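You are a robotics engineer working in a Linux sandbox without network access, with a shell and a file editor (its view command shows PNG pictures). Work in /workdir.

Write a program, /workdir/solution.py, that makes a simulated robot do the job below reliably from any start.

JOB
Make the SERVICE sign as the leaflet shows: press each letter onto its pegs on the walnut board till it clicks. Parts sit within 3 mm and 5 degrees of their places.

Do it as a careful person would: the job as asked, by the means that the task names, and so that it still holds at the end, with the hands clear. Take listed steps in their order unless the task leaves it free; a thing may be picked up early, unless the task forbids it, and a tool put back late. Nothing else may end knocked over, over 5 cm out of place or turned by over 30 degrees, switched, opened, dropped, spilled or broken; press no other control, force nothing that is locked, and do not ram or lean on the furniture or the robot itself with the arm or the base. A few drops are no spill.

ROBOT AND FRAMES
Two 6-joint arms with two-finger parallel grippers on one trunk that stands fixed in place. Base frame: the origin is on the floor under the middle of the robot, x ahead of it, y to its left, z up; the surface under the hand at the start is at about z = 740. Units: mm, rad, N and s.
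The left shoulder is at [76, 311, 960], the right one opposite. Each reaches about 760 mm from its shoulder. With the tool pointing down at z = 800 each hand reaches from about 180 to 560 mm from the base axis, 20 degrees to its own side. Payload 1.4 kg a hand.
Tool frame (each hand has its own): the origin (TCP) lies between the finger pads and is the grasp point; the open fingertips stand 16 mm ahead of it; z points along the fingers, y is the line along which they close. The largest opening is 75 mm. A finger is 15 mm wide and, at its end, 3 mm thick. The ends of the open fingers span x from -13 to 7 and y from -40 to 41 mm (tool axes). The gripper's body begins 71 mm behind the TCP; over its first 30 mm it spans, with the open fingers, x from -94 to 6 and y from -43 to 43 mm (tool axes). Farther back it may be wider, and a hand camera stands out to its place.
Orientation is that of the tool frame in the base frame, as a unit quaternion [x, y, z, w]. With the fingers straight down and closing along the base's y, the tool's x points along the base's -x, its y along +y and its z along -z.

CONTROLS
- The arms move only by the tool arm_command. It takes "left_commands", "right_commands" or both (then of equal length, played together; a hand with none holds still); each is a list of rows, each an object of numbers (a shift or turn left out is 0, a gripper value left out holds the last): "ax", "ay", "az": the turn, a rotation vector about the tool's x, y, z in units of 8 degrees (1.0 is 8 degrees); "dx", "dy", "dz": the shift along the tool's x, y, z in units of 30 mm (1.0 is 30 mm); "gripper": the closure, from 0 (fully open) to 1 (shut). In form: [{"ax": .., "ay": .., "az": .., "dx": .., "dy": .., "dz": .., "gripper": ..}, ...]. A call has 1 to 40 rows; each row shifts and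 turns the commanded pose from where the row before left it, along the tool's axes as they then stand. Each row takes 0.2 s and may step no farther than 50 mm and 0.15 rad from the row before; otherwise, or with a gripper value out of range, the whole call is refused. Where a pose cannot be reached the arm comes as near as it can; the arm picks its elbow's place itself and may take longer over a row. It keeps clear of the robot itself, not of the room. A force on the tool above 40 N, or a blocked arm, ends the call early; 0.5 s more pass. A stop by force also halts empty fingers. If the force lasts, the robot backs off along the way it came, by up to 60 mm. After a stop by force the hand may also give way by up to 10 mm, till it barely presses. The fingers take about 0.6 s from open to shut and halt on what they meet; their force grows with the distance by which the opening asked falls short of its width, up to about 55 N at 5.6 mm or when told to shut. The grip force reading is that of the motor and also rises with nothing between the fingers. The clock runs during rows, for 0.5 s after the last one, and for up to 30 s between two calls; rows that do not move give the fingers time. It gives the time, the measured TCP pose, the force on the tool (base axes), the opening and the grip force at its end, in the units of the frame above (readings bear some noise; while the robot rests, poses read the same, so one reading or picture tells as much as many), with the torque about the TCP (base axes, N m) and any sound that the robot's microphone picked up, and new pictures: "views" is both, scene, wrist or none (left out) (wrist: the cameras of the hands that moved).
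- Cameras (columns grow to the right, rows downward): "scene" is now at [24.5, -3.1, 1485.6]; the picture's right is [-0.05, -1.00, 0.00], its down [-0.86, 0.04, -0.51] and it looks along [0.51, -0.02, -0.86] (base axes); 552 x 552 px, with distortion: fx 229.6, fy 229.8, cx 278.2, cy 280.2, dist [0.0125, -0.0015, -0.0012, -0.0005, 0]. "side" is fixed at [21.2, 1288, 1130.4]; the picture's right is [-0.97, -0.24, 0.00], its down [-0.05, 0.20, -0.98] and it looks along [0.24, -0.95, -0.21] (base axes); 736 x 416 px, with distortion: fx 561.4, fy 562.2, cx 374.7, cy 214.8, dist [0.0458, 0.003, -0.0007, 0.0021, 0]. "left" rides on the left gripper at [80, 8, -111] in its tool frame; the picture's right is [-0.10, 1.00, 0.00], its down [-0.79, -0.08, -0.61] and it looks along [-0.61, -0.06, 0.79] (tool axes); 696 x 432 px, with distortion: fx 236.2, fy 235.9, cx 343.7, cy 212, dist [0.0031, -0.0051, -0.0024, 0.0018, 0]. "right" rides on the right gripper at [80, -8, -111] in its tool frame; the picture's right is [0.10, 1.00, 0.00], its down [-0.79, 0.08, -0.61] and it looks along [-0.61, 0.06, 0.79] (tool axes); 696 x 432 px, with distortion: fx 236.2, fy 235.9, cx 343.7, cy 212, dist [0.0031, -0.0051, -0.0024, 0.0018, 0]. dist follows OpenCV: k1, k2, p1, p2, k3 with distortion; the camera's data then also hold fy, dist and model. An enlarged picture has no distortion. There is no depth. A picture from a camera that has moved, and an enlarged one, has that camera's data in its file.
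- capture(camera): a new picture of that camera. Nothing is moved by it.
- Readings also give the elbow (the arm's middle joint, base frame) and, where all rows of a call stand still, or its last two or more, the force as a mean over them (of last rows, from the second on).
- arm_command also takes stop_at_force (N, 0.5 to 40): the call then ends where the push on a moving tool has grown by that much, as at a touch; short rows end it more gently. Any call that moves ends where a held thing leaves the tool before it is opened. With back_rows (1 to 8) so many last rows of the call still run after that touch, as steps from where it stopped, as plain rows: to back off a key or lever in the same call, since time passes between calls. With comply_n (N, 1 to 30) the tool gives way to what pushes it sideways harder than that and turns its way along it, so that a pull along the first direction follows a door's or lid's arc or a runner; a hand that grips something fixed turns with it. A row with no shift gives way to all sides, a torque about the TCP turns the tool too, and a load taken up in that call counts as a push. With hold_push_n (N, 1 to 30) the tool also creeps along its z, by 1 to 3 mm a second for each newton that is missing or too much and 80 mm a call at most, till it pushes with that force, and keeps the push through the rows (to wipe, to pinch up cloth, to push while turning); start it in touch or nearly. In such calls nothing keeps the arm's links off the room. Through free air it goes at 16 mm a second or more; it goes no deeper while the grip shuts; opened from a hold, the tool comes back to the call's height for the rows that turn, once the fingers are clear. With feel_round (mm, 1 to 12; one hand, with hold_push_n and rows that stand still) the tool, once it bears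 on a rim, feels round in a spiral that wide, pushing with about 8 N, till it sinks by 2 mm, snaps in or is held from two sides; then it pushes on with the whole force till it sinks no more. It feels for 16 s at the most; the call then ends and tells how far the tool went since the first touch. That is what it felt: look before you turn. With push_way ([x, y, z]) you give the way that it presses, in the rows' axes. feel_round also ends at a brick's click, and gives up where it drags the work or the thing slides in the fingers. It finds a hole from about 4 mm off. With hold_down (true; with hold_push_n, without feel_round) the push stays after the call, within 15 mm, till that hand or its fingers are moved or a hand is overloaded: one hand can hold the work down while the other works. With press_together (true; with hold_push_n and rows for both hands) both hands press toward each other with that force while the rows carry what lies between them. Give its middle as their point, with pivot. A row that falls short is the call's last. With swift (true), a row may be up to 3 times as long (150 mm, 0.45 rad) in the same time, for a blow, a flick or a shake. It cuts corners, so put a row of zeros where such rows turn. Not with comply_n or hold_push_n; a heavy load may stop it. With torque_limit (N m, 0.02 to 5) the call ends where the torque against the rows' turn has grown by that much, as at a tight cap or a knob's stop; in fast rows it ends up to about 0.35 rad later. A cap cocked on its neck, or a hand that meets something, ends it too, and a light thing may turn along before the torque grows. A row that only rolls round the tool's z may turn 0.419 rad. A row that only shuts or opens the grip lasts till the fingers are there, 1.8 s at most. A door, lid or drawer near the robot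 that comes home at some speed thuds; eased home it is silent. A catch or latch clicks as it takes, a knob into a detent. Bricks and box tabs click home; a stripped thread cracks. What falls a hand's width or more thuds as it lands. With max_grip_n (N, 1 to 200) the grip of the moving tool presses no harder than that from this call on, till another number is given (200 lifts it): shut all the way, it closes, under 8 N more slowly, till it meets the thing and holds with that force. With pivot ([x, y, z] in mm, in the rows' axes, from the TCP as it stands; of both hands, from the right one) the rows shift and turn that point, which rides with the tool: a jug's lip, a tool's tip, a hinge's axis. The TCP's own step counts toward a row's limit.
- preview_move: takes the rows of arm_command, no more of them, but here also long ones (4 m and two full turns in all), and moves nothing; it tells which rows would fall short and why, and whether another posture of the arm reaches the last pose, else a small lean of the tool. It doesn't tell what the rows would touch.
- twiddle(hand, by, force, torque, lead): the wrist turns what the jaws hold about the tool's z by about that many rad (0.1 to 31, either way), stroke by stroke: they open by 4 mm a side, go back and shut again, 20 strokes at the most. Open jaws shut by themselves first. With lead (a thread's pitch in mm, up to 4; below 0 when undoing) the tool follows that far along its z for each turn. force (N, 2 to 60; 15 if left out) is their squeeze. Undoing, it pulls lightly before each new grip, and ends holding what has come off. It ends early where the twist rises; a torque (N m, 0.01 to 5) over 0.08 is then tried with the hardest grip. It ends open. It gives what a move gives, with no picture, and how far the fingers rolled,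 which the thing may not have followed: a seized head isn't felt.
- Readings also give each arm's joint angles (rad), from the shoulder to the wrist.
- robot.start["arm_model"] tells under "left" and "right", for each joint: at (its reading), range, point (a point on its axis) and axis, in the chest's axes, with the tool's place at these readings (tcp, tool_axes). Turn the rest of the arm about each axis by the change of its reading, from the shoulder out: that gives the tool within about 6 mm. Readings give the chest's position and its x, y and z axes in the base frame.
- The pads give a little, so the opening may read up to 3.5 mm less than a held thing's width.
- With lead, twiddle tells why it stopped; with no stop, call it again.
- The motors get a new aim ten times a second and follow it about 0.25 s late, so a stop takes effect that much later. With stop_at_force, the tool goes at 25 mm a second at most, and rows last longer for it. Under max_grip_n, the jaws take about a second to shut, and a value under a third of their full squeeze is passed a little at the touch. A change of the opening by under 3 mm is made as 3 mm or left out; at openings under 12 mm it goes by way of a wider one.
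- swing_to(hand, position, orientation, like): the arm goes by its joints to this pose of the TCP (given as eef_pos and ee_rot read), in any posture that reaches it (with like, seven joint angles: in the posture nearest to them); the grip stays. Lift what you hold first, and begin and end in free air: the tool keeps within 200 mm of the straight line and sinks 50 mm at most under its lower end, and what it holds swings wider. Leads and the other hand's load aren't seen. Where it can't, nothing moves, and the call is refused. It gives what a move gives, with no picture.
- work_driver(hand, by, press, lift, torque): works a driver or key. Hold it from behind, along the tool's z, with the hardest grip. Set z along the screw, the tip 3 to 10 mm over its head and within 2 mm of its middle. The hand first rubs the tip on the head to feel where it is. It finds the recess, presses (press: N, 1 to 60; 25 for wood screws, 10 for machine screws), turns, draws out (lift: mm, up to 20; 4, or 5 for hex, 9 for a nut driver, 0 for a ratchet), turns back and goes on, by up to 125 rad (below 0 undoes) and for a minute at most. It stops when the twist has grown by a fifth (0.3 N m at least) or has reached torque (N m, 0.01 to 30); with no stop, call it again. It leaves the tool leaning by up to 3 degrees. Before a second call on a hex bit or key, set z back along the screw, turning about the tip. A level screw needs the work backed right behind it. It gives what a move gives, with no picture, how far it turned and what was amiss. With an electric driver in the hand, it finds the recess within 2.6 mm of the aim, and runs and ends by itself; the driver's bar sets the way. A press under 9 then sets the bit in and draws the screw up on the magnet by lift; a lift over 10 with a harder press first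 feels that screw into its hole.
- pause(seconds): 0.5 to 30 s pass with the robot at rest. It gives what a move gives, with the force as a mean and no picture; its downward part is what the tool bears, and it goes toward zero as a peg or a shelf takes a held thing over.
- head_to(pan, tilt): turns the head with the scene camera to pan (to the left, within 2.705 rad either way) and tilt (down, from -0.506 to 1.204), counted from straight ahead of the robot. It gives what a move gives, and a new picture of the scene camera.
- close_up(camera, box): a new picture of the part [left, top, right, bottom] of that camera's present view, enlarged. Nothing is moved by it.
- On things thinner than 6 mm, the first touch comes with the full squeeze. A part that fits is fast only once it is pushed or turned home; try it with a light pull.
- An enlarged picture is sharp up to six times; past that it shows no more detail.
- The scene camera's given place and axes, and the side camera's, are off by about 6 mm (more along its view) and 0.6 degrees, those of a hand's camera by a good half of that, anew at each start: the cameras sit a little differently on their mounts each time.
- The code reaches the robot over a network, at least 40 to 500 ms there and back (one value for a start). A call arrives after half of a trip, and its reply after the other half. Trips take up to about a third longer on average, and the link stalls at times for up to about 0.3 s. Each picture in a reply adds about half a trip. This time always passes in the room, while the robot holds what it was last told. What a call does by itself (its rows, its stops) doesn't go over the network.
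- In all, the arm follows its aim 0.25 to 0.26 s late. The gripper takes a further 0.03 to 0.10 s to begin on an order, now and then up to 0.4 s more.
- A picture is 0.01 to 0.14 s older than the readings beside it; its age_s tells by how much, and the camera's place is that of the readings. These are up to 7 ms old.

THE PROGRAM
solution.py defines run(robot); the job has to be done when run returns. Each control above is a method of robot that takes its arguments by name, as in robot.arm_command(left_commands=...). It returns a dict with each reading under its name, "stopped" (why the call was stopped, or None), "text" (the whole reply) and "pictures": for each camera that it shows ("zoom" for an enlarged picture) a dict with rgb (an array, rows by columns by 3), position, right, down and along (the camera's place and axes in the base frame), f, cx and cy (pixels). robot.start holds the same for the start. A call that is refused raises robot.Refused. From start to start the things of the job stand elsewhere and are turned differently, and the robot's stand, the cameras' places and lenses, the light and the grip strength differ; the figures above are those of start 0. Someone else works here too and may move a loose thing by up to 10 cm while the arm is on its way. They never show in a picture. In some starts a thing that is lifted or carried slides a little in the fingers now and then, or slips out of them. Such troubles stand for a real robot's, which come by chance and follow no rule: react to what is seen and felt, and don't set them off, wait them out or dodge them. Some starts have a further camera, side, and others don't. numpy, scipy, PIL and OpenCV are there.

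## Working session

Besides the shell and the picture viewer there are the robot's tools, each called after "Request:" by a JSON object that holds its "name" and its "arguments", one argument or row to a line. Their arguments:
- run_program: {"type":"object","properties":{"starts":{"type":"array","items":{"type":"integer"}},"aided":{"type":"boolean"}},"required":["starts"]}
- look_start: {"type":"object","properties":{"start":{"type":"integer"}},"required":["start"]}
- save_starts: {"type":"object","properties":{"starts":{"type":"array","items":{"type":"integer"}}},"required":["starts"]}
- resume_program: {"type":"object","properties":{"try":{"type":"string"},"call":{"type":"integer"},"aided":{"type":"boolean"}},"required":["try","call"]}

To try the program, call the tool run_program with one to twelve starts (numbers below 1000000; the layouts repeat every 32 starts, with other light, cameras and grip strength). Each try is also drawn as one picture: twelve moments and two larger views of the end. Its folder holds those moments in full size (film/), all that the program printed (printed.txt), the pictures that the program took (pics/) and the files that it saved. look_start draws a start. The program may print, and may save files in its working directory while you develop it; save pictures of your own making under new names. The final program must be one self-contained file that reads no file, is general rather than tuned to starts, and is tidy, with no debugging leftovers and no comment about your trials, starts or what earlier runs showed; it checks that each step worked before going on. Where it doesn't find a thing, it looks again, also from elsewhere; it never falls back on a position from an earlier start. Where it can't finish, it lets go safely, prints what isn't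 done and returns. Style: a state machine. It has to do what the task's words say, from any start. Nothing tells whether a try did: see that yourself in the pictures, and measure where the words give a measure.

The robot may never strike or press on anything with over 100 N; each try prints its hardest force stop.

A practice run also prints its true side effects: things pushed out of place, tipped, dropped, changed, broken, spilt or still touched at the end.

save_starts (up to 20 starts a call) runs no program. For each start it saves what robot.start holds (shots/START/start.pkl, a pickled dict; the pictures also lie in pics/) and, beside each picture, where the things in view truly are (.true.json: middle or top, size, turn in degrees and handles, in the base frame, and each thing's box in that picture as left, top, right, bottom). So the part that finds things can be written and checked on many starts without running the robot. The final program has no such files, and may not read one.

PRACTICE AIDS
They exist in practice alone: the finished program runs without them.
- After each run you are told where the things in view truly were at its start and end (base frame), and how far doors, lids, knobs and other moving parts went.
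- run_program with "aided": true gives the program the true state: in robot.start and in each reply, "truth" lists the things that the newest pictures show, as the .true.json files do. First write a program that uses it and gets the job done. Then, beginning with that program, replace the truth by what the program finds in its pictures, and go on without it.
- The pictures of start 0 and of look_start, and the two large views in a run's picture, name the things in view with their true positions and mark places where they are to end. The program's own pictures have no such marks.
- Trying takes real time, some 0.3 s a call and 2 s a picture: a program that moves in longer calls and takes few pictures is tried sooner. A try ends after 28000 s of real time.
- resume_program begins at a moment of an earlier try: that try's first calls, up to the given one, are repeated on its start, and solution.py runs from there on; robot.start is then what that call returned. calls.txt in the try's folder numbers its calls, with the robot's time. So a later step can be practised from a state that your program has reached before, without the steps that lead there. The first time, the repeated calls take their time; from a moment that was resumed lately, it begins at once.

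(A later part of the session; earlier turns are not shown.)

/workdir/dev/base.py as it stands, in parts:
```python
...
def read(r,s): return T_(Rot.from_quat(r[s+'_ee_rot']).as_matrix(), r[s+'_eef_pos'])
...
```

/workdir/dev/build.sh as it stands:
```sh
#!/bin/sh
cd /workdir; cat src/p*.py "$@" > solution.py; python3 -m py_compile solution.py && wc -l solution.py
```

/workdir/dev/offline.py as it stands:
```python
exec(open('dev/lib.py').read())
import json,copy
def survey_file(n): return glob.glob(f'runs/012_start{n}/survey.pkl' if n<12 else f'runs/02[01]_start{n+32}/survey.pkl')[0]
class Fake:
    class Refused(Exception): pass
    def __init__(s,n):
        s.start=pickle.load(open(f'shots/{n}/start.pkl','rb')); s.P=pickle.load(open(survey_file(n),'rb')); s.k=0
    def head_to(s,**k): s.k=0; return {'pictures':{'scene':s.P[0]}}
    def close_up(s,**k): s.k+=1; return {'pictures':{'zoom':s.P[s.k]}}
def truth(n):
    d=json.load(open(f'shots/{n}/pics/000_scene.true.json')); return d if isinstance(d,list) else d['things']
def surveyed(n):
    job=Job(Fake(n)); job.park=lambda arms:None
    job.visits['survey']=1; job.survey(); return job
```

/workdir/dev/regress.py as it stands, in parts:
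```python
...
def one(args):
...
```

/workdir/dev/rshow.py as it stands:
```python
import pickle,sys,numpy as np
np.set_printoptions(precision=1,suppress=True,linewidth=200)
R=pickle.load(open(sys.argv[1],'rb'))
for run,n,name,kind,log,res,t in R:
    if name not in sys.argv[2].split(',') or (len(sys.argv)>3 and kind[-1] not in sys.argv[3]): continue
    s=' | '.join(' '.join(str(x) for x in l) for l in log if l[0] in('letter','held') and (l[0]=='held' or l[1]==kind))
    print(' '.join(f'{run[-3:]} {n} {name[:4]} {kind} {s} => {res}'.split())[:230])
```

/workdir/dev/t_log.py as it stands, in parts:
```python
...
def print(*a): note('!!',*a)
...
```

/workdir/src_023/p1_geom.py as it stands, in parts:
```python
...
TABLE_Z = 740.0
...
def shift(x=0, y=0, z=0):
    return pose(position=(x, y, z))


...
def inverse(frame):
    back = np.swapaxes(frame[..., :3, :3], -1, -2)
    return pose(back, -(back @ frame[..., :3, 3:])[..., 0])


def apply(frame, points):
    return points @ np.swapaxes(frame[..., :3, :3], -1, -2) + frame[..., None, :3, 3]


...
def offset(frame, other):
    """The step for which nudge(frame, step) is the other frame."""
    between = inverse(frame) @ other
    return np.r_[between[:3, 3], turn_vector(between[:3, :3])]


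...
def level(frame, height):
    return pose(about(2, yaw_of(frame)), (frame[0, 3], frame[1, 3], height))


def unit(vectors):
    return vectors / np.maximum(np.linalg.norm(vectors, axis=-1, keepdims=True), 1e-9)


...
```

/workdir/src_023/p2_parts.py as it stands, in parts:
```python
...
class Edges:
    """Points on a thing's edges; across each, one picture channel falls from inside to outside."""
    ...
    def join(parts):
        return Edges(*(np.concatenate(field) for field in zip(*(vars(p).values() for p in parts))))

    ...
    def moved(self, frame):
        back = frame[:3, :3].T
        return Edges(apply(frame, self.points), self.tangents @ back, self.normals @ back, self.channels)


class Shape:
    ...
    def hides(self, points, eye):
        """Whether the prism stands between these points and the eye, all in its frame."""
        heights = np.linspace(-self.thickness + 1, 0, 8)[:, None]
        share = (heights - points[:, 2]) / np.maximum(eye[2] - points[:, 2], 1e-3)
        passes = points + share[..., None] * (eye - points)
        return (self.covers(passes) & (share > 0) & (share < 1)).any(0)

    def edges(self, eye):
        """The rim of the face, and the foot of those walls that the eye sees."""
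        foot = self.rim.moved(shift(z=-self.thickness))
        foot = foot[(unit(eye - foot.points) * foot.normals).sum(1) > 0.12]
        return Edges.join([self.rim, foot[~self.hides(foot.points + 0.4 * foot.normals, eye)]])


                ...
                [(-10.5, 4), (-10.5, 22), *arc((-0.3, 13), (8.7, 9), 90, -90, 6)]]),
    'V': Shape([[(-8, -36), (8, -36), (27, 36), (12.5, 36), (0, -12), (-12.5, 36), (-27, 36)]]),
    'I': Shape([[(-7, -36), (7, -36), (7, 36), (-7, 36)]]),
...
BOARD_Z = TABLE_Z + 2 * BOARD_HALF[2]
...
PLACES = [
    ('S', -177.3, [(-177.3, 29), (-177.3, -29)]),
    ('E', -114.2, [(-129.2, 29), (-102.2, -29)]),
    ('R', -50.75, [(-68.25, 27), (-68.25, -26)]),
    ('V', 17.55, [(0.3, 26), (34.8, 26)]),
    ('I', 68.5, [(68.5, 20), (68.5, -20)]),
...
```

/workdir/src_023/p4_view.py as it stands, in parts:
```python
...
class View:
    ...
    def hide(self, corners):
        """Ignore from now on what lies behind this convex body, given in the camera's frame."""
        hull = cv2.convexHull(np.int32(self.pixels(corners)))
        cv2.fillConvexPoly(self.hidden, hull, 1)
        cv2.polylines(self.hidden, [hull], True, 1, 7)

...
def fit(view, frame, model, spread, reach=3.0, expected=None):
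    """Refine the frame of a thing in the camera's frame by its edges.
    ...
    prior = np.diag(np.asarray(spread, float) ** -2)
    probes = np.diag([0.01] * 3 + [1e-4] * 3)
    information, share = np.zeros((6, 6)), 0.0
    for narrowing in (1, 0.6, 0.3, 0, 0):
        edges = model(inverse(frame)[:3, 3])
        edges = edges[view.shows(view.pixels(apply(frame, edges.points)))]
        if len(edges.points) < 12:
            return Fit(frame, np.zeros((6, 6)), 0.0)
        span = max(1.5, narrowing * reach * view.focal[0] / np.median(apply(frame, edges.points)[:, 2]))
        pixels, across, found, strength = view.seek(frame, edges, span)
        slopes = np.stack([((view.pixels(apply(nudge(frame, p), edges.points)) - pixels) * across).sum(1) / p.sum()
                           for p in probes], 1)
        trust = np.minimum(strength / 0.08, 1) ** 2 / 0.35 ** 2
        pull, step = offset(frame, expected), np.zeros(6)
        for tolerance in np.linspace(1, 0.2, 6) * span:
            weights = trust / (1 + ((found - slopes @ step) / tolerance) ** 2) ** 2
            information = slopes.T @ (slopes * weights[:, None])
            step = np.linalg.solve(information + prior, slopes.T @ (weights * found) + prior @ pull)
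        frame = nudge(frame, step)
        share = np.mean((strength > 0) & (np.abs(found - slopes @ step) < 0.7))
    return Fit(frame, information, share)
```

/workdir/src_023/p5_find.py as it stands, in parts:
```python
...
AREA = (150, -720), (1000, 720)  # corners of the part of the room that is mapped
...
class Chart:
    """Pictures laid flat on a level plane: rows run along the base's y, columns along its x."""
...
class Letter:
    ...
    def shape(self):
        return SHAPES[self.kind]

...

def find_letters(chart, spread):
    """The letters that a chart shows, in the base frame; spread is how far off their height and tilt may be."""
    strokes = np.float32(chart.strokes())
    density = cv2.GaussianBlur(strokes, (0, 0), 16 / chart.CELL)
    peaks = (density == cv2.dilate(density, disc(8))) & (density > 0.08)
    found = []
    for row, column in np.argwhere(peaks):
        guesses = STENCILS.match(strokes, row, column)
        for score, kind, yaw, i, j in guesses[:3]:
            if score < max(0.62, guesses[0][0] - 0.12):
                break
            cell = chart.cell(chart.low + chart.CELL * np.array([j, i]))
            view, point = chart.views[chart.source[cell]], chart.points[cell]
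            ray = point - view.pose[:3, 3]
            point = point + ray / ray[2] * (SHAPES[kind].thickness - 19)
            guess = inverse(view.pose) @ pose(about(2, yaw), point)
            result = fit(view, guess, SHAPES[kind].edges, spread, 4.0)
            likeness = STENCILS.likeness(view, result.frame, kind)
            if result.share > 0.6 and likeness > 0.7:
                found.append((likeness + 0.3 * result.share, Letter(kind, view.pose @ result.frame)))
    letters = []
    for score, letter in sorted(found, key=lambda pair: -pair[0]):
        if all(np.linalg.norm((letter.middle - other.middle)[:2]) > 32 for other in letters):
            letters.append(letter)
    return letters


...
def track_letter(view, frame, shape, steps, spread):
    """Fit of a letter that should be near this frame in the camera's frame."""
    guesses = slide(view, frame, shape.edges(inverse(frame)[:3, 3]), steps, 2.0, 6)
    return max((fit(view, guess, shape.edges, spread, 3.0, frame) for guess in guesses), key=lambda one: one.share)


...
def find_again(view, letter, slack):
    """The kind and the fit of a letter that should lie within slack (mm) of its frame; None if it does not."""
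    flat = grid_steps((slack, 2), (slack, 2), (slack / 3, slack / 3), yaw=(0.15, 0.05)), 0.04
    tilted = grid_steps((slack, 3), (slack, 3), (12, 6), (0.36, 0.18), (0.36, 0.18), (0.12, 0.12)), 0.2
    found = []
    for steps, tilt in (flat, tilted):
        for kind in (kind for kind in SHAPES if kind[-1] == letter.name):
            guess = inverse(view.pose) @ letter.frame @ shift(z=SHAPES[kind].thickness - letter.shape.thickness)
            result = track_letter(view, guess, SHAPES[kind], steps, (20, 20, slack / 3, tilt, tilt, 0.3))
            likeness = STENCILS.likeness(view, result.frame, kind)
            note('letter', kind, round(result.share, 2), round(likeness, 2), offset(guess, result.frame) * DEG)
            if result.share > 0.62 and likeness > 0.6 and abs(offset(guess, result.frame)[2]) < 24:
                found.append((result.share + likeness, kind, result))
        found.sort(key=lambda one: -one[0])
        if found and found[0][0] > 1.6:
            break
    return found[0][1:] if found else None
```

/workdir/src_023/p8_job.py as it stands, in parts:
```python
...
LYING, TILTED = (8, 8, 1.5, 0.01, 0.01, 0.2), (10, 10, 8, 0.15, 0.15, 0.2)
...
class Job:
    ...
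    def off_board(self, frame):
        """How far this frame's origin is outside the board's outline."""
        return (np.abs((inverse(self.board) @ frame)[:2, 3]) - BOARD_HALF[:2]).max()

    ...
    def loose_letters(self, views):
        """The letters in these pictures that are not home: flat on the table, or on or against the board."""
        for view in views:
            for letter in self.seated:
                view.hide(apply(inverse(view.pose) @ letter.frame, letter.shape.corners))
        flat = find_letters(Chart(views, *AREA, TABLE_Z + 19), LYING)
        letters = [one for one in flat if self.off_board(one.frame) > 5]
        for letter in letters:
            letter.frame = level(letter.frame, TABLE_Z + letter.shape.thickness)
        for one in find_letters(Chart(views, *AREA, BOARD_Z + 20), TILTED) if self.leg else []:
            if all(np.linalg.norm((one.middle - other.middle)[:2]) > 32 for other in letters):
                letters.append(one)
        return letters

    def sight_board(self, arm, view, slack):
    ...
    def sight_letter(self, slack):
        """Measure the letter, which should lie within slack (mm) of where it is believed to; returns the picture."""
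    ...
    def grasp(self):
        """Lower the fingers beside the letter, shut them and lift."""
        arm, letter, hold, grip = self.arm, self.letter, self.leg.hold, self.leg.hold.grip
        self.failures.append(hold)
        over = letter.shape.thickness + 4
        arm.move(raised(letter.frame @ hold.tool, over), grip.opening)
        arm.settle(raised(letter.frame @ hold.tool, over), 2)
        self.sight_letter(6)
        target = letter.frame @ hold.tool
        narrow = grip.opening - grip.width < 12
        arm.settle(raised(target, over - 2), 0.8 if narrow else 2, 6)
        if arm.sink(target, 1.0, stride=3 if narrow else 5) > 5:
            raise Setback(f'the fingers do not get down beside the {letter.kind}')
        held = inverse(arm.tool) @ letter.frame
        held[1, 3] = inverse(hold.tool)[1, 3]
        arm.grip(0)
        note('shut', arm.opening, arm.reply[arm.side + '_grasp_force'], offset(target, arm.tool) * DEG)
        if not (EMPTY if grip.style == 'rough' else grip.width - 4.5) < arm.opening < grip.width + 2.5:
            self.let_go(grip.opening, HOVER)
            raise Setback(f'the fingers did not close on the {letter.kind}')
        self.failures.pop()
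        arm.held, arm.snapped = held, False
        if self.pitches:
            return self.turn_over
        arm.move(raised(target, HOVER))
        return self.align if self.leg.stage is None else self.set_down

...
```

```bash
cd /workdir && python3 - <<'EOF'
import re
def sub(f,a,b):
    s=open(f).read(); assert s.count(a)==1,(f,a,s.count(a)); open(f,'w').write(s.replace(a,b))
sub('src/p2_parts.py' if "'V': Shape" in open('src/p2_parts.py').read() else 'src/p1_geom.py',"[(-8, -36), (8, -36), (27, 36), (12.5, 36), (0, -12), (-12.5, 36), (-27, 36)]","[(-8.5, -36), (8.5, -36), (27, 36), (12.5, 36), (0, -11.5), (-12.5, 36), (-27, 36)]")
sub('src/p2_parts.py','''        """The rim of the face, and the foot of those walls that the eye sees."""
        foot = self.rim.moved(shift(z=-self.thickness))
        foot = foot[(unit(eye - foot.points) * foot.normals).sum(1) > 0.12]
        return Edges.join([self.rim, foot[~self.hides(foot.points + 0.4 * foot.normals, eye)]])
''','''        """The rim of the face and the foot of the walls that the eye sees; not those of a mere sliver of wall."""
        foot = self.rim.moved(shift(z=-self.thickness))
        facing = (unit(eye - foot.points) * foot.normals).sum(1)
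        foot, rim = foot[facing > 0.11], self.rim[np.abs(facing - 0.06) > 0.05]
        return Edges.join([rim, foot[~self.hides(foot.points + 0.4 * foot.normals, eye)]])
''')
sub('src/p4_view.py','''        span = max(1.5, narrowing * reach * view.focal[0] / np.median(apply(frame, edges.points)[:, 2]))
''','''        scale = view.focal[0] / np.median(apply(frame, edges.points)[:, 2])
        grain = max(0.35, 0.13 * scale)
        span = max(4 * grain, narrowing * reach * scale)
''')
sub('src/p4_view.py','''        trust = np.minimum(strength / 0.08, 1) ** 2 / 0.35 ** 2
''','''        trust = np.minimum(strength / 0.08, 1) ** 2 / grain ** 2 / max(1, len(found) / 30)
''')
sub('src/p4_view.py','''np.linspace(1, 0.2, 6) * span:''','''np.linspace(span, max(0.2 * span, 2.5 * grain), 6):''')
sub('src/p4_view.py','''np.abs(found - slopes @ step) < 0.7))''','''np.abs(found - slopes @ step) < 2 * grain))''')
sub('src/p5_find.py','''    return max((fit(view, guess, shape.edges, spread, 3.0, frame) for guess in guesses), key=lambda one: one.share)
''','''    fits = [fit(view, guess, shape.edges, spread, 3.0, frame) for guess in guesses]
    return max(fits, key=lambda one: one.share - 0.01 * np.sum((offset(frame, one.frame) / spread) ** 2))
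''')
EOF
export OMP_NUM_THREADS=1 OPENBLAS_NUM_THREADS=1; time python3 dev/regress.py /tmp/new.pkl 023 && python3 dev/rshow.py /tmp/new.pkl inspect VI;  python3 dev/rshow.py /tmp/new.pkl grasp I
```

```text
rt0 230 insp V letter V 0.97 0.89 [ 0.2 0. -0.4 0.2 0.2 -0.2] => home [-0.09 -0.13 1.08 0.1 0.29 -0.22] True snapped False
rt0 274 insp V letter V 0.96 0.89 [-0.9 -0. 0.1 0.3 0.1 0.1] => home [-0.08 0.17 1.04 0.2 0.22 0.03] True snapped False
rt0 307 insp V letter V 0.97 0.88 [ 1.2 0.5 0.8 -0.1 0.2 -0.1] => home [-0.11 -0.12 1.08 0.03 0.22 0.05] True snapped False
rt0 343 insp V letter V 0.97 0.9 [ 0.7 0.6 -0.1 0.1 0.1 -0.4] => home [-0.15 -0.23 1.04 0.12 0.2 -0.22] True snapped False
rt0 380 insp V letter V 0.97 0.86 [0.6 0.9 0.2 0.2 0.1 0.3] => home [-0.17 -0.01 1.08 0.09 0.18 0.56] True snapped False
rt0 528 insp V letter V 0.95 0.83 [ 0.8 0.3 0.6 0.3 -0. 0.5] => home [ 0.58 -0.1 1.17 0.2 0.11 0.45] True snapped False
rt0 578 insp V letter V 1.0 0.91 [ 0.1 0.1 -0.9 0.4 0.4 -0.4] => home [ 0.29 0.33 0.79 0.29 0.55 -0.51] True snapped False
rt0 589 insp V letter V 1.0 0.93 [-0.4 0.6 -3.9 1.5 0.3 0.2] => home [ 0.21 0.16 -0.4 0.2 0.58 -0.4 ] True snapped True
rt0 705 insp I letter I 0.99 0.68 [ 0.1 -1. 0.4 -0.3 0.7 -0.7] => home [ 0.13 -0.74 1.7 -0.27 0.76 -0.74] True snapped False
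rt0 718 insp I letter I 0.96 0.71 [ 1. 1.9 -2.9 0.8 0.6 -0.1] => home [ 0.12 -0.39 0.39 -0.25 0.61 -0.72] True snapped True
rt1 260 insp V letter V 0.93 0.96 [ 0.8 0.8 -1.1 0.4 -0.2 -0.3] => home [ 0.01 0.84 0.3 0.36 -0.16 -0.06] True snapped False
rt1 273 insp V letter V 0.94 0.97 [ 0.8 1.7 -2.6 1.2 -0.3 -0.8] => home [ 0.15 0.49 -0.95 0.42 -0.17 -0.39] True snapped True
rt1 428 insp I letter I 1.0 0.69 [ 0.1 -0.2 0.2 0.1 0.5 0.3] => home [-0.27 -0.2 0.78 0.12 0.61 0.36] True snapped False
rt1 440 insp I letter I 1.0 0.72 [ 0.4 0.8 -2.1 0.1 0.1 -0.1] => home [-0.02 0.02 -0.4 0.06 0.96 0.28] True snapped True
rt2 320 insp V letter V 1.0 0.94 [-0.3 0.2 -0.5 0.2 0.4 0.5] => home [-0.17 0.48 0.55 0.16 0.51 0.62] True snapped False
rt2 334 insp V letter V 0.98 0.95 [ 1.8 1.4 -4. 1.3 -0.1 -0.5] => home [ 0.18 0.06 -0.16 -0.25 0.07 0.2 ] True snapped True
rt2 467 insp I letter I 1.0 0.78 [ 1. 0.3 -0.5 0.4 -0.3 -0. ] => home [ 0.16 -0.08 0.37 0.32 -0.07 0.08] True snapped False
rt2 470 insp I letter I 1.0 0.68 [ 0. 0.2 -0.1 0. -0.2 -0. ] => home [ 0.11 -0.08 0.37 0.28 -0.22 0.05] True snapped False
rt2 496 insp I letter I 1.0 0.76 [-0. 0.2 0.5 -0.3 1. -0.3] => home [-0.03 -0.2 1.02 -0.24 1.26 -0.18] True snapped False
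rt2 511 insp I letter I 1.0 0.71 [ 1. 1.5 -2.3 0.8 -0.3 -0.3] => home [ 0.03 0.12 -0.33 -0.19 0.65 -0.39] True snapped True
rt4 358 insp V letter V 1.0 0.92 [ 0.1 0.1 -0.7 0. 0.5 0.3] => home [0.13 0.2 0.84 0.1 0.53 0.3 ] True snapped False
rt4 373 insp V letter V 1.0 0.94 [ 0.1 0.8 -4. 1.5 0.4 0.3] => home [ 0.15 0.13 -0.31 -0.04 0.63 0.35] True snapped True
rt0 594 gras lying I letter lying I 0.96 0.96 [ 0.8 -0.4 -0. 0. -0.3 0.3] => moved [ 0.73 -0.29 0. 0. 0. 0.31]
rt0 616 gras lying I letter lying I 0.93 0.97 [ 2.7 0.7 0.1 -0.1 -0.6 -0.6] => moved [ 2.73 0.8 0. 0. 0. -0.43]
rt0 639 gras I letter I 1.0 0.96 [-0.9 -0.2 -0.3 -0.1 -0.3 -0. ] => moved [-0.94 -0.18 0. 0. 0. -0.06]
rt0 665 gras I letter I 1.0 0.97 [ 0.2 0.2 -0.6 0.8 0.1 -0.2] => moved [ 0.28 -0.23 0. 0. 0. -0.14]
rt1 278 gras lying I letter lying I 1.0 0.93 [-0.9 1.8 1.8 0.1 0.4 0.3] => moved [-1.46 1.69 0. 0. 0. 0.22]
rt1 307 gras lying I letter lying I 0.9 0.98 [ 1.1 0.2 -1.1 0.6 0.4 0.1] => moved [ 0.99 -0.17 0. 0. 0. 0.01]
rt1 330 gras lying I letter lying I 1.0 0.94 [-5.1 -1.9 1.5 -0.4 0.2 0.4] => moved [-5.43 -2.01 0. 0. 0. 0.47]
rt1 351 gras lying I letter lying I 1.0 0.97 [ 4.3 3.6 -1. -0.2 -0.6 0.3] => moved [5.49 3.54 0. 0. 0. 0.24]
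rt1 374 gras I letter I 1.0 0.99 [-0.5 0.9 -1.3 0.7 0.2 0.2] => moved [-0.49 0.34 0. 0. 0. 0.17]
rt1 402 gras I letter I 1.0 0.97 [-0.5 1.2 -0.6 0.3 -0.1 -0.1] => moved [-0.61 1.03 0. 0. 0. -0.08]
rt2 341 gras lying I letter lying I 1.0 0.92 [-1.9 -6.9 -4.4 -1.4 -0.3 0.6] => moved [-2.23 -5.56 0. 0. 0. 0.4 ]
rt2 364 gras lying I letter lying I 1.0 0.96 [-1.8 2.1 0.9 -0. 0.5 0.1] => moved [-2.21 2.03 0. 0. 0. 0.16]
rt2 382 gras lying I letter lying I 1.0 0.96 [-1.6 2.3 0.7 -0.1 0.4 0.3] => moved [-1.95 2.27 0. 0. 0. 0.41]
rt2 406 gras I letter I 1.0 0.98 [ 1. 0.8 -2.1 0.9 0.3 -0. ] => moved [ 1.33 0.1 0. 0. 0. -0.06]
rt2 436 gras I letter I 0.84 0.93 [-0.1 4.2 -0.1 2.5 -1.1 -0.4] => moved [-0.09 3.72 0. 0. 0. -0.28]
rt2 474 gras I letter I 0.88 0.77 [ 0.8 1.5 -0.2 -0.3 -0.2 0. ] => moved [ 0.24 0.6 -0.91 -0.25 0.1 0.32]
rt4 378 gras I letter I 0.65 0.83 [ 5.8 -0.9 -7.7 -1.4 -0.6 0. ] | letter I 0.72 0.96 [ 5.8 3.3 -3.8 12.8 10.7 1.3] => moved [ 5.84 3.26 -3.77 12.79 10.69 1.3 ]
rt4 397 gras I letter I 0.56 0.87 [ 6.7 0.2 -5.2 4.3 -0.4 0.4] | letter I 0.73 0.95 [ 6.7 8.7 -2.4 11.4 11.3 1.4] => moved [ 6.73 8.7 -2.43 11.36 11.25 1.44]
rt4 417 gras I letter I 0.56 0.86 [ 6.8 1. -7.1 2.3 -1.1 0.2] | letter I 0.75 0.97 [ 6.9 5.7 -7.1 8.4 11.8 1. ] => moved [ 6.95 5.71 -7.12 8.44 11.78 1.03]
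rt4 436 gras lying I letter lying I 0.86 0.79 [ 6.5 -2.2 -1. 2.6 0.4 0.1] => moved [ 6.5 -2.2 -5.98 2.6 0.38 0.13]
rt4 504 gras I letter I 0.32 0.84 [ 8.6 -9.6 -0.3 1. 0.5 -1.1] | letter I 0.52 0.91 [ 10.2 3.5 -1.7 -34.1 16.3 5.3] => !! the I is not where it was
rt4 525 gras I letter I 0.15 -0.02 [12.7 3.3 -0. -0. -0.1 0.6] | letter I 0.13 0.09 [ -1.2 -37.2 2.4 -1.9 -2.2 -4.6] => !! the I is not where it was
real	2m0.246s
user	2m33.503s
sys	0m2.772s
```

```bash
cd /workdir && python3 - <<'EOF'
import pickle,numpy as np
np.set_printoptions(precision=1,suppress=True,linewidth=200)
O=pickle.load(open('/tmp/old.pkl','rb')); N=pickle.load(open('/tmp/new.pkl','rb'))
from collections import defaultdict
S=defaultdict(list)
for o,n in zip(O,N):
    if n[0].endswith('4') and n[1]>373: continue
    def best(r,tag): 
        l=[x for x in r[4] if x[0]==tag and (tag!='letter' or x[1]==r[3])]
        return l[-1] if l else None
    for tag in ('letter','held','board'):
        a,b=best(o,tag),best(n,tag)
        if b is None or a is None: continue
        i=2 if tag=='letter' else 1
        S[n[2],tag].append((a[i],b[i],*np.abs(a[-1]),*np.abs(b[-1]),n[6]))
        if b[i]<(0.8 if tag!='board' else 0.62) or '!!' in n[5] or (tag=='held' and (np.abs(b[-1])>(2,3,3,3,3,3)).any()): print(n[0][-3:],n[1],n[2],n[3],tag,a[i],a[-1],'->',b[i],b[i+1] if tag!='board' else '',b[-1],n[5] if '!!' in n[5] else '')
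for k,v in S.items():
    v=np.array(v); print(k,len(v),np.round(v[:,:2].mean(0),2).tolist(),np.median(v[:,2:8],0),np.median(v[:,8:14],0),v[:,14].max().round(1))
EOF
```

```text
rt0 208 align V held 0.9 [ 0.1 -1.7  0.  -0.4  0.2  0.8] -> 0.94 0.77 [ 0.1 -0.7 -3.2  2.2  1.7  1. ] 
rt0 255 align V held 0.9 [ 0.3 -0.3 -0.8  0.7  0.6  0.1] -> 0.95 0.78 [ 0.3  0.7 -3.9  3.6  1.6  0.4] 
rt0 292 align V held 0.9 [ 0.2 -0.5 -1.3  0.9 -0.  -0.2] -> 0.95 0.78 [ 0.1  0.5 -4.6  3.6  1.4  0. ] 
rt0 324 align V held 0.9 [ 0.  -0.5  0.5  0.6  0.6 -0.6] -> 0.96 0.79 [-0.1  0.6 -2.8  3.5  2.1 -0.4] 
rt0 365 align V held 0.91 [ 0.3 -0.1 -0.4  1.   0.3  0. ] -> 0.95 0.79 [ 0.2  0.8 -3.3  3.5  1.7  0.2] 
rt0 398 align V held 0.9 [ 0.2  0.5 -0.8  1.  -0.  -0.7] -> 0.95 0.78 [ 0.1  1.6 -4.   3.8  1.3 -0.5] 
rt0 463 set_down V held 0.92 [ 0.   0.4 -1.3  0.7  1.   0.1] -> 0.99 0.88 [-0.1  1.3 -5.3  5.7  1.   0.2] 
rt0 491 align V held 0.85 [-0.3  1.3 -1.4 -0.9 -0.6  0.6] -> 0.95 0.71 [-0.4  2.  -3.3  0.9 -0.5  0.5] 
rt2 65 approach E letter 0.23 [ 24.2 -13.2  -5.6  -0.9 -11.8  -1.7] -> 0.24 -0.0 [ 23.3 -13.   -5.5  -0.7 -11.3  -2. ] !! the E is not where it was
rt2 233 set_down V held 0.69 [ 0.2 -1.5 -0.4  0.4  0.1  0. ] -> 0.69 0.76 [ 0.1 -1.5 -0.4  0.3  0.4 -0.5] 
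rt2 268 align V held 0.68 [ 0.2 -3.1 -1.8  3.   0.5 -0.1] -> 0.96 0.78 [-0.2 -0.4 -4.1  2.3  1.7  0.3] 
rt2 270 set_down V held 0.7 [ 0.2 -2.8 -2.8  4.6 -0.1 -0.1] -> 1.0 0.89 [-0.2 -0.4 -3.8  2.6  0.4  0.3] 
rt2 306 align V held 0.84 [ 0.  -0.  -3.1  1.8  0.4 -0.6] -> 0.82 0.75 [-0.   1.3 -5.7  3.8  1.2 -0.2] 
rt2 350 set_down lying I held 1.0 [-0.5 -5.8 -1.9 -1.  -0.1  0.5] -> 1.0 0.52 [-0.5 -5.8 -1.9 -1.  -0.1  0.5] 
rt2 417 align I held 0.83 [-0.4 -1.3  0.4 -0.4 -0.1 -0.1] -> 0.95 0.47 [ 0.2  2.3 -3.6  1.9  0.4  0.3] 
rt2 419 set_down I held 0.81 [ 0.2  3.8 -4.2  2.5 -0.3 -0.2] -> 1.0 0.53 [ 0.5  3.8 -4.2  2.5  0.7  0.4] 
rt2 448 align I held 0.93 [ 1.2  4.8 -1.5  1.2 -1.8 -0.7] -> 1.0 0.43 [ -0.1   8.2 -10.   -0.2  -0.5  -0.4] 
rt2 451 insert I held 0.97 [-1.6  3.3 -8.6 -1.4  1.8  0.3] -> 1.0 0.5 [-1.6  3.3 -8.6 -1.4  1.7  0.3] 
rt2 484 align I held 0.86 [ 0.5  1.7 -5.1  3.9  1.1 -0. ] -> 0.97 0.41 [ 0.2  3.  -7.3  5.6  2.2 -0.1] 
rt4 39 set_down S held 0.21 [15.6 17.9  2.6  0.4 -0.3 -3.2] -> 0.71 0.93 [ 16.2 -15.4   0.8  -0.7  -1.1  43.3] 
rt4 59 approach S letter 0.28 [ 24.6  -8.7   3.5   3.6 -15.9   4.6] -> 0.3 0.45 [ 24.6  -9.2   4.8   3.1 -15.4   4. ] !! the S is not where it was
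rt4 166 set_down R held 0.64 [-0.1 -0.5  0.8 -0.1 -0.1  0.1] -> 0.79 0.62 [-0.1 -0.4  0.8 -0.1 -0.1  0.1] 
rt4 240 insert V held 0.89 [ 0.   0.1  0.2  0.4 -1.2  0. ] -> 0.96 0.83 [-0.   2.1 -3.1  3.3 -1.5  0.3] 
rt4 291 set_down V held 0.91 [ 0.1  0.9 -1.8  1.1  0.6  0.2] -> 0.97 0.89 [-0.1  2.3 -4.2  3.   0.5  0.3] 
('approach', 'letter') 63 [0.91, 0.97] [1.5 1.9 1.2 0.8 0.4 0.2] [1.5 2.1 1.2 0.6 0.3 0.3] 2.5
('grasp', 'letter') 60 [0.91, 0.98] [0.6 0.5 0.5 0.2 0.1 0.1] [0.7 0.7 0.6 0.3 0.1 0.1] 0.3
('align', 'held') 36 [0.88, 0.94] [0.2 0.6 0.5 0.3 0.2 0.3] [0.1 0.7 1.2 0.3 0.4 0.3] 0.4
('align', 'board') 35 [0.85, 0.87] [1.5 0.8 1.1 0.4 0.3 0.1] [1.5 0.8 1.2 0.4 0.2 0.1] 0.4
('insert', 'held') 34 [0.9, 0.96] [0.  0.1 0.1 0.1 0.1 0.1] [0.  0.1 0.2 0.1 0.1 0.1] 0.3
('insert', 'board') 34 [0.82, 0.87] [0.4 0.4 0.3 0.1 0.1 0.1] [0.4 0.4 0.3 0.1 0.1 0.1] 0.3
('inspect', 'letter') 58 [0.95, 0.99] [0.5 0.4 1.4 0.2 0.1 0.2] [0.5 0.4 0.8 0.2 0.2 0.2] 0.4
('inspect', 'board') 58 [0.85, 0.9] [0.5 0.4 0.4 0.1 0.1 0.1] [0.5 0.4 0.4 0.1 0.1 0.1] 0.4
('set_down', 'held') 21 [0.78, 0.9] [0.2 1.  1.2 0.4 0.3 0.2] [0.1 0.9 1.  0.3 0.3 0.3] 0.6
('approach', 'board') 8 [0.78, 0.8] [0.5 0.7 0.3 0.2 0.1 0.1] [0.5 0.7 0.3 0.2 0.1 0.1] 0.6
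('grasp', 'board') 7 [0.78, 0.81] [0.6 0.4 0.5 0.  0.2 0.1] [0.6 0.4 0.5 0.1 0.2 0.1] 0.3
```

```bash
cd /workdir && cat > dev/ed.py <<'EOF'
def sub(f,a,b):
    import glob
    f=glob.glob(f'/workdir/src/{f}*')[0]
    s=open(f).read(); assert s.count(a)==1,(f,a,s.count(a)); open(f,'w').write(s.replace(a,b))
EOF
python3 - <<'EOF'
exec(open('dev/ed.py').read())
sub('p8','''        for view in views:
            for letter in self.seated:
                view.hide(apply(inverse(view.pose) @ letter.frame, letter.shape.corners))
        flat = find_letters(Chart(views, *AREA, TABLE_Z + 19), LYING)
        letters = [one for one in flat if self.off_board(one.frame) > 5]
        for letter in letters:
            letter.frame = level(letter.frame, TABLE_Z + letter.shape.thickness)
        for one in find_letters(Chart(views, *AREA, BOARD_Z + 20), TILTED) if self.leg else []:
            if all(np.linalg.norm((one.middle - other.middle)[:2]) > 32 for other in letters):
                letters.append(one)
        return letters
''','''        hide_letters(views, self.seated)
        flat = find_letters(Chart(views, *AREA, TABLE_Z + 19), LYING)
        letters = [one for one in flat if self.off_board(one.frame) > 5]
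        for letter in letters:
            letter.frame = level(letter.frame, TABLE_Z + letter.shape.thickness)
        missing = Counter(place[0] for place in PLACES[self.place:]) - Counter(one.name for one in letters)
        if missing:
            hide_letters(views, letters)
            letters += [one for one in find_letters(Chart(views, *AREA, BOARD_Z + 20), TILTED) if one.name in missing]
        return letters
''')
sub('p5','''def find_letters(chart, spread):''','''def hide_letters(views, letters):
    for view in views:
        for letter in letters:
            view.hide(apply(inverse(view.pose) @ letter.frame, letter.shape.corners))


def find_letters(chart, spread):''')
sub('p5','result.share > 0.62 and likeness > 0.6','result.share > 0.72 and likeness > 0.6')
sub('p8','''        self.sight_letter(6)
        target''','''        self.sight_letter(8)
        target''')
EOF
cat dev/test_survey.py; export OMP_NUM_THREADS=1 OPENBLAS_NUM_THREADS=1; time python3 dev/test_survey.py | tail -34 | cut -c1-200; dev/build.sh dev/t_log.py
```

```text
exec(open('dev/offline.py').read())
for n in map(int,sys.argv[1:]) if sys.argv[1:] else range(32):
    t=time.time(); job=surveyed(n); t=time.time()-t
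    errs=[]; 
    for th in truth(n):
        k=th['name'][-1].upper()
        c=[l for l in job.letters if np.linalg.norm(l.middle[:2]-th['centre'][:2])<25]
        if not c or c[0].kind[-1]!=k: errs.append(('MISS',k,th['centre'],[l.kind for l in c])); continue
        per=180 if k in 'SI' else 360
        dy=(np.degrees(yaw_of(c[0].frame))-th['yaw']+per/2)%per-per/2
        if abs(dy)>5 or (k=='I' and c[0].kind!='lying I'): errs.append((c[0].kind,round(dy)))
    lf=[f for f in job.fixtures if f[1][1]>200 and f[1][2]>100]
    print(n,round(t,1),''.join(sorted(l.kind[0] for l in job.letters)),job.board[:2,3].round(),round(np.degrees(yaw_of(job.board))),'leaflet',[(f[0][:2,3].round(),round(np.degrees(np.arctan2(-f[0][0,1],f[0][1,1])))) for f in lf],len(job.spots),errs)
1724 solution.pyTraceback (most recent call last):
  File "/workdir/dev/test_survey.py", line 12, in <module>
    lf=[f for f in job.fixtures if f[1][1]>200 and f[1][2]>100]
                   ^^^^^^^^^^^^
AttributeError: 'Job' object has no attribute 'fixtures'. Did you mean: 'failures'?

real	0m1.799s
user	0m1.694s
sys	0m0.158s
```

```bash
cd /workdir && sed -i 's/lf=\[f for f in job.fixtures.*/lf=[job.leaflet] if job.leaflet else []/' dev/test_survey.py; export OMP_NUM_THREADS=1 OPENBLAS_NUM_THREADS=1; time python3 dev/test_survey.py | tail -34 | cut -c1-200
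```

```text
0 1.3 CEEFLRSVl [438. -73.] -90 leaflet [(array([793.,  19.]), -9)] 324 [('lying I', 9)]
1 1.2 CEEFLRSVl [ 439. -167.] -89 leaflet [(array([ 803., -167.]), 8)] 283 [('lying I', 9)]
2 1.3 CEEFLRSVl [438. -20.] -90 leaflet [(array([795., -85.]), 3)] 341 [('lying I', 8)]
3 1.3 CEEFLRSVl [492.  27.] -90 leaflet [(array([797., -73.]), -3)] 323 [('lying I', 9)]
4 1.3 CEEFLRSVl [ 492. -124.] -90 leaflet [(array([861., -51.]), 2)] 286 [('lying I', 9)]
5 1.3 CEEFLRSVl [ 490. -118.] -90 leaflet [(array([ 853., -128.]), -5)] 289 [('lying I', 9)]
6 1.3 CEEFLRSVl [439. -12.] -90 leaflet [(array([817.,  29.]), -6)] 361 [('lying I', 9)]
7 1.3 CEEFLRSVl [438.  26.] -89 leaflet [(array([803., -57.]), -2)] 344 [('lying I', 10)]
8 1.3 CEEFLRSVl [ 450. -130.] -90 leaflet [(array([ 809., -122.]), 1)] 277 [('lying I', 9)]
9 1.3 CEEFLRSVl [441. -71.] -90 leaflet [(array([812.,  -5.]), -8)] 311 [('lying I', 8)]
10 1.3 CEEFLRSVl [442.  29.] -90 leaflet [(array([817., 118.]), 5)] 347 [('lying I', 8)]
11 1.3 CEEFLRSVl [ 440. -125.] -90 leaflet [(array([ 800., -109.]), 6)] 299 [('lying I', 9)]
12 1.2 CEEFLRSVl [ 447. -120.] -90 leaflet [(array([ 802., -126.]), 9)] 280 [('lying I', 8)]
13 1.2 CEEFLRSVl [ 441. -119.] -90 leaflet [(array([ 815., -133.]), 9)] 302 [('lying I', 8)]
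14 1.3 CEEFLRSVl [488. -74.] -90 leaflet [(array([ 850., -179.]), -10)] 318 [('lying I', 9)]
15 1.3 CEEFLRSVl [ 440. -117.] -89 leaflet [(array([ 790., -187.]), -2)] 291 [('lying I', 9)]
16 1.3 CEEFLRSVl [436.  34.] -90 leaflet [(array([803.,  57.]), 9)] 345 [('lying I', 9)]
17 1.3 CEEFLRSVl [438. -74.] -90 leaflet [(array([ 813., -114.]), -17)] 321 [('lying I', 8)]
18 1.3 CEEFLRSVl [441. -19.] -90 leaflet [(array([816.,  -7.]), -5)] 338 [('lying I', 9)]
19 1.3 CEEFLRSVl [440.  29.] -90 leaflet [(array([795., -27.]), -15)] 336 [('lying I', 9)]
20 1.3 CEEFLRSVl [ 446. -125.] -90 leaflet [(array([ 799., -155.]), 9)] 286 [('lying I', 9)]
21 1.4 CEEFLRSVl [493.  23.] -90 leaflet [(array([867., -35.]), 17)] 315 [('lying I', 8)]
22 1.3 CEEFLRSVl [436. -71.] -90 leaflet [(array([ 803., -171.]), 1)] 336 [('lying I', 9)]
23 1.3 CEEFLRSVl [493. -16.] -90 leaflet [(array([869.,  36.]), 0)] 344 [('lying I', 9)]
24 1.3 CEEFLRSVl [490.  77.] -90 leaflet [(array([773.,  -3.]), 16)] 308 [('lying I', 9)]
25 1.3 CEEFLRSVl [440. -69.] -90 leaflet [(array([ 771., -153.]), -4)] 312 [('lying I', 9), ('MISS', 'T', [752.0, -156.0, 873.0], [])]
26 1.2 CEEFLRSVl [439.  35.] -90 leaflet [(array([811.,  90.]), -8)] 344 [('lying I', 9)]
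27 1.3 CEEFLRSVl [532. -71.] -91 leaflet [(array([882.,  22.]), 14)] 282 [('lying I', 8)]
28 1.4 CEEFLRSVl [488. -23.] -90 leaflet [(array([873.,   7.]), 14)] 329 [('lying I', 9)]
29 1.2 CEEFLRSVl [ 493. -120.] -90 leaflet [(array([ 850., -232.]), 7)] 276 [('lying I', 9)]
30 1.2 CEEFLRSVl [487. -22.] -90 leaflet [(array([861.,   6.]), -3)] 335 [('lying I', 9)]
31 1.3 CEEFLRSVl [488. -68.] -89 leaflet [(array([ 799., -137.]), 7)] 310 [('lying I', 9)]
real	0m41.421s
user	0m41.522s
sys	0m1.361s
```

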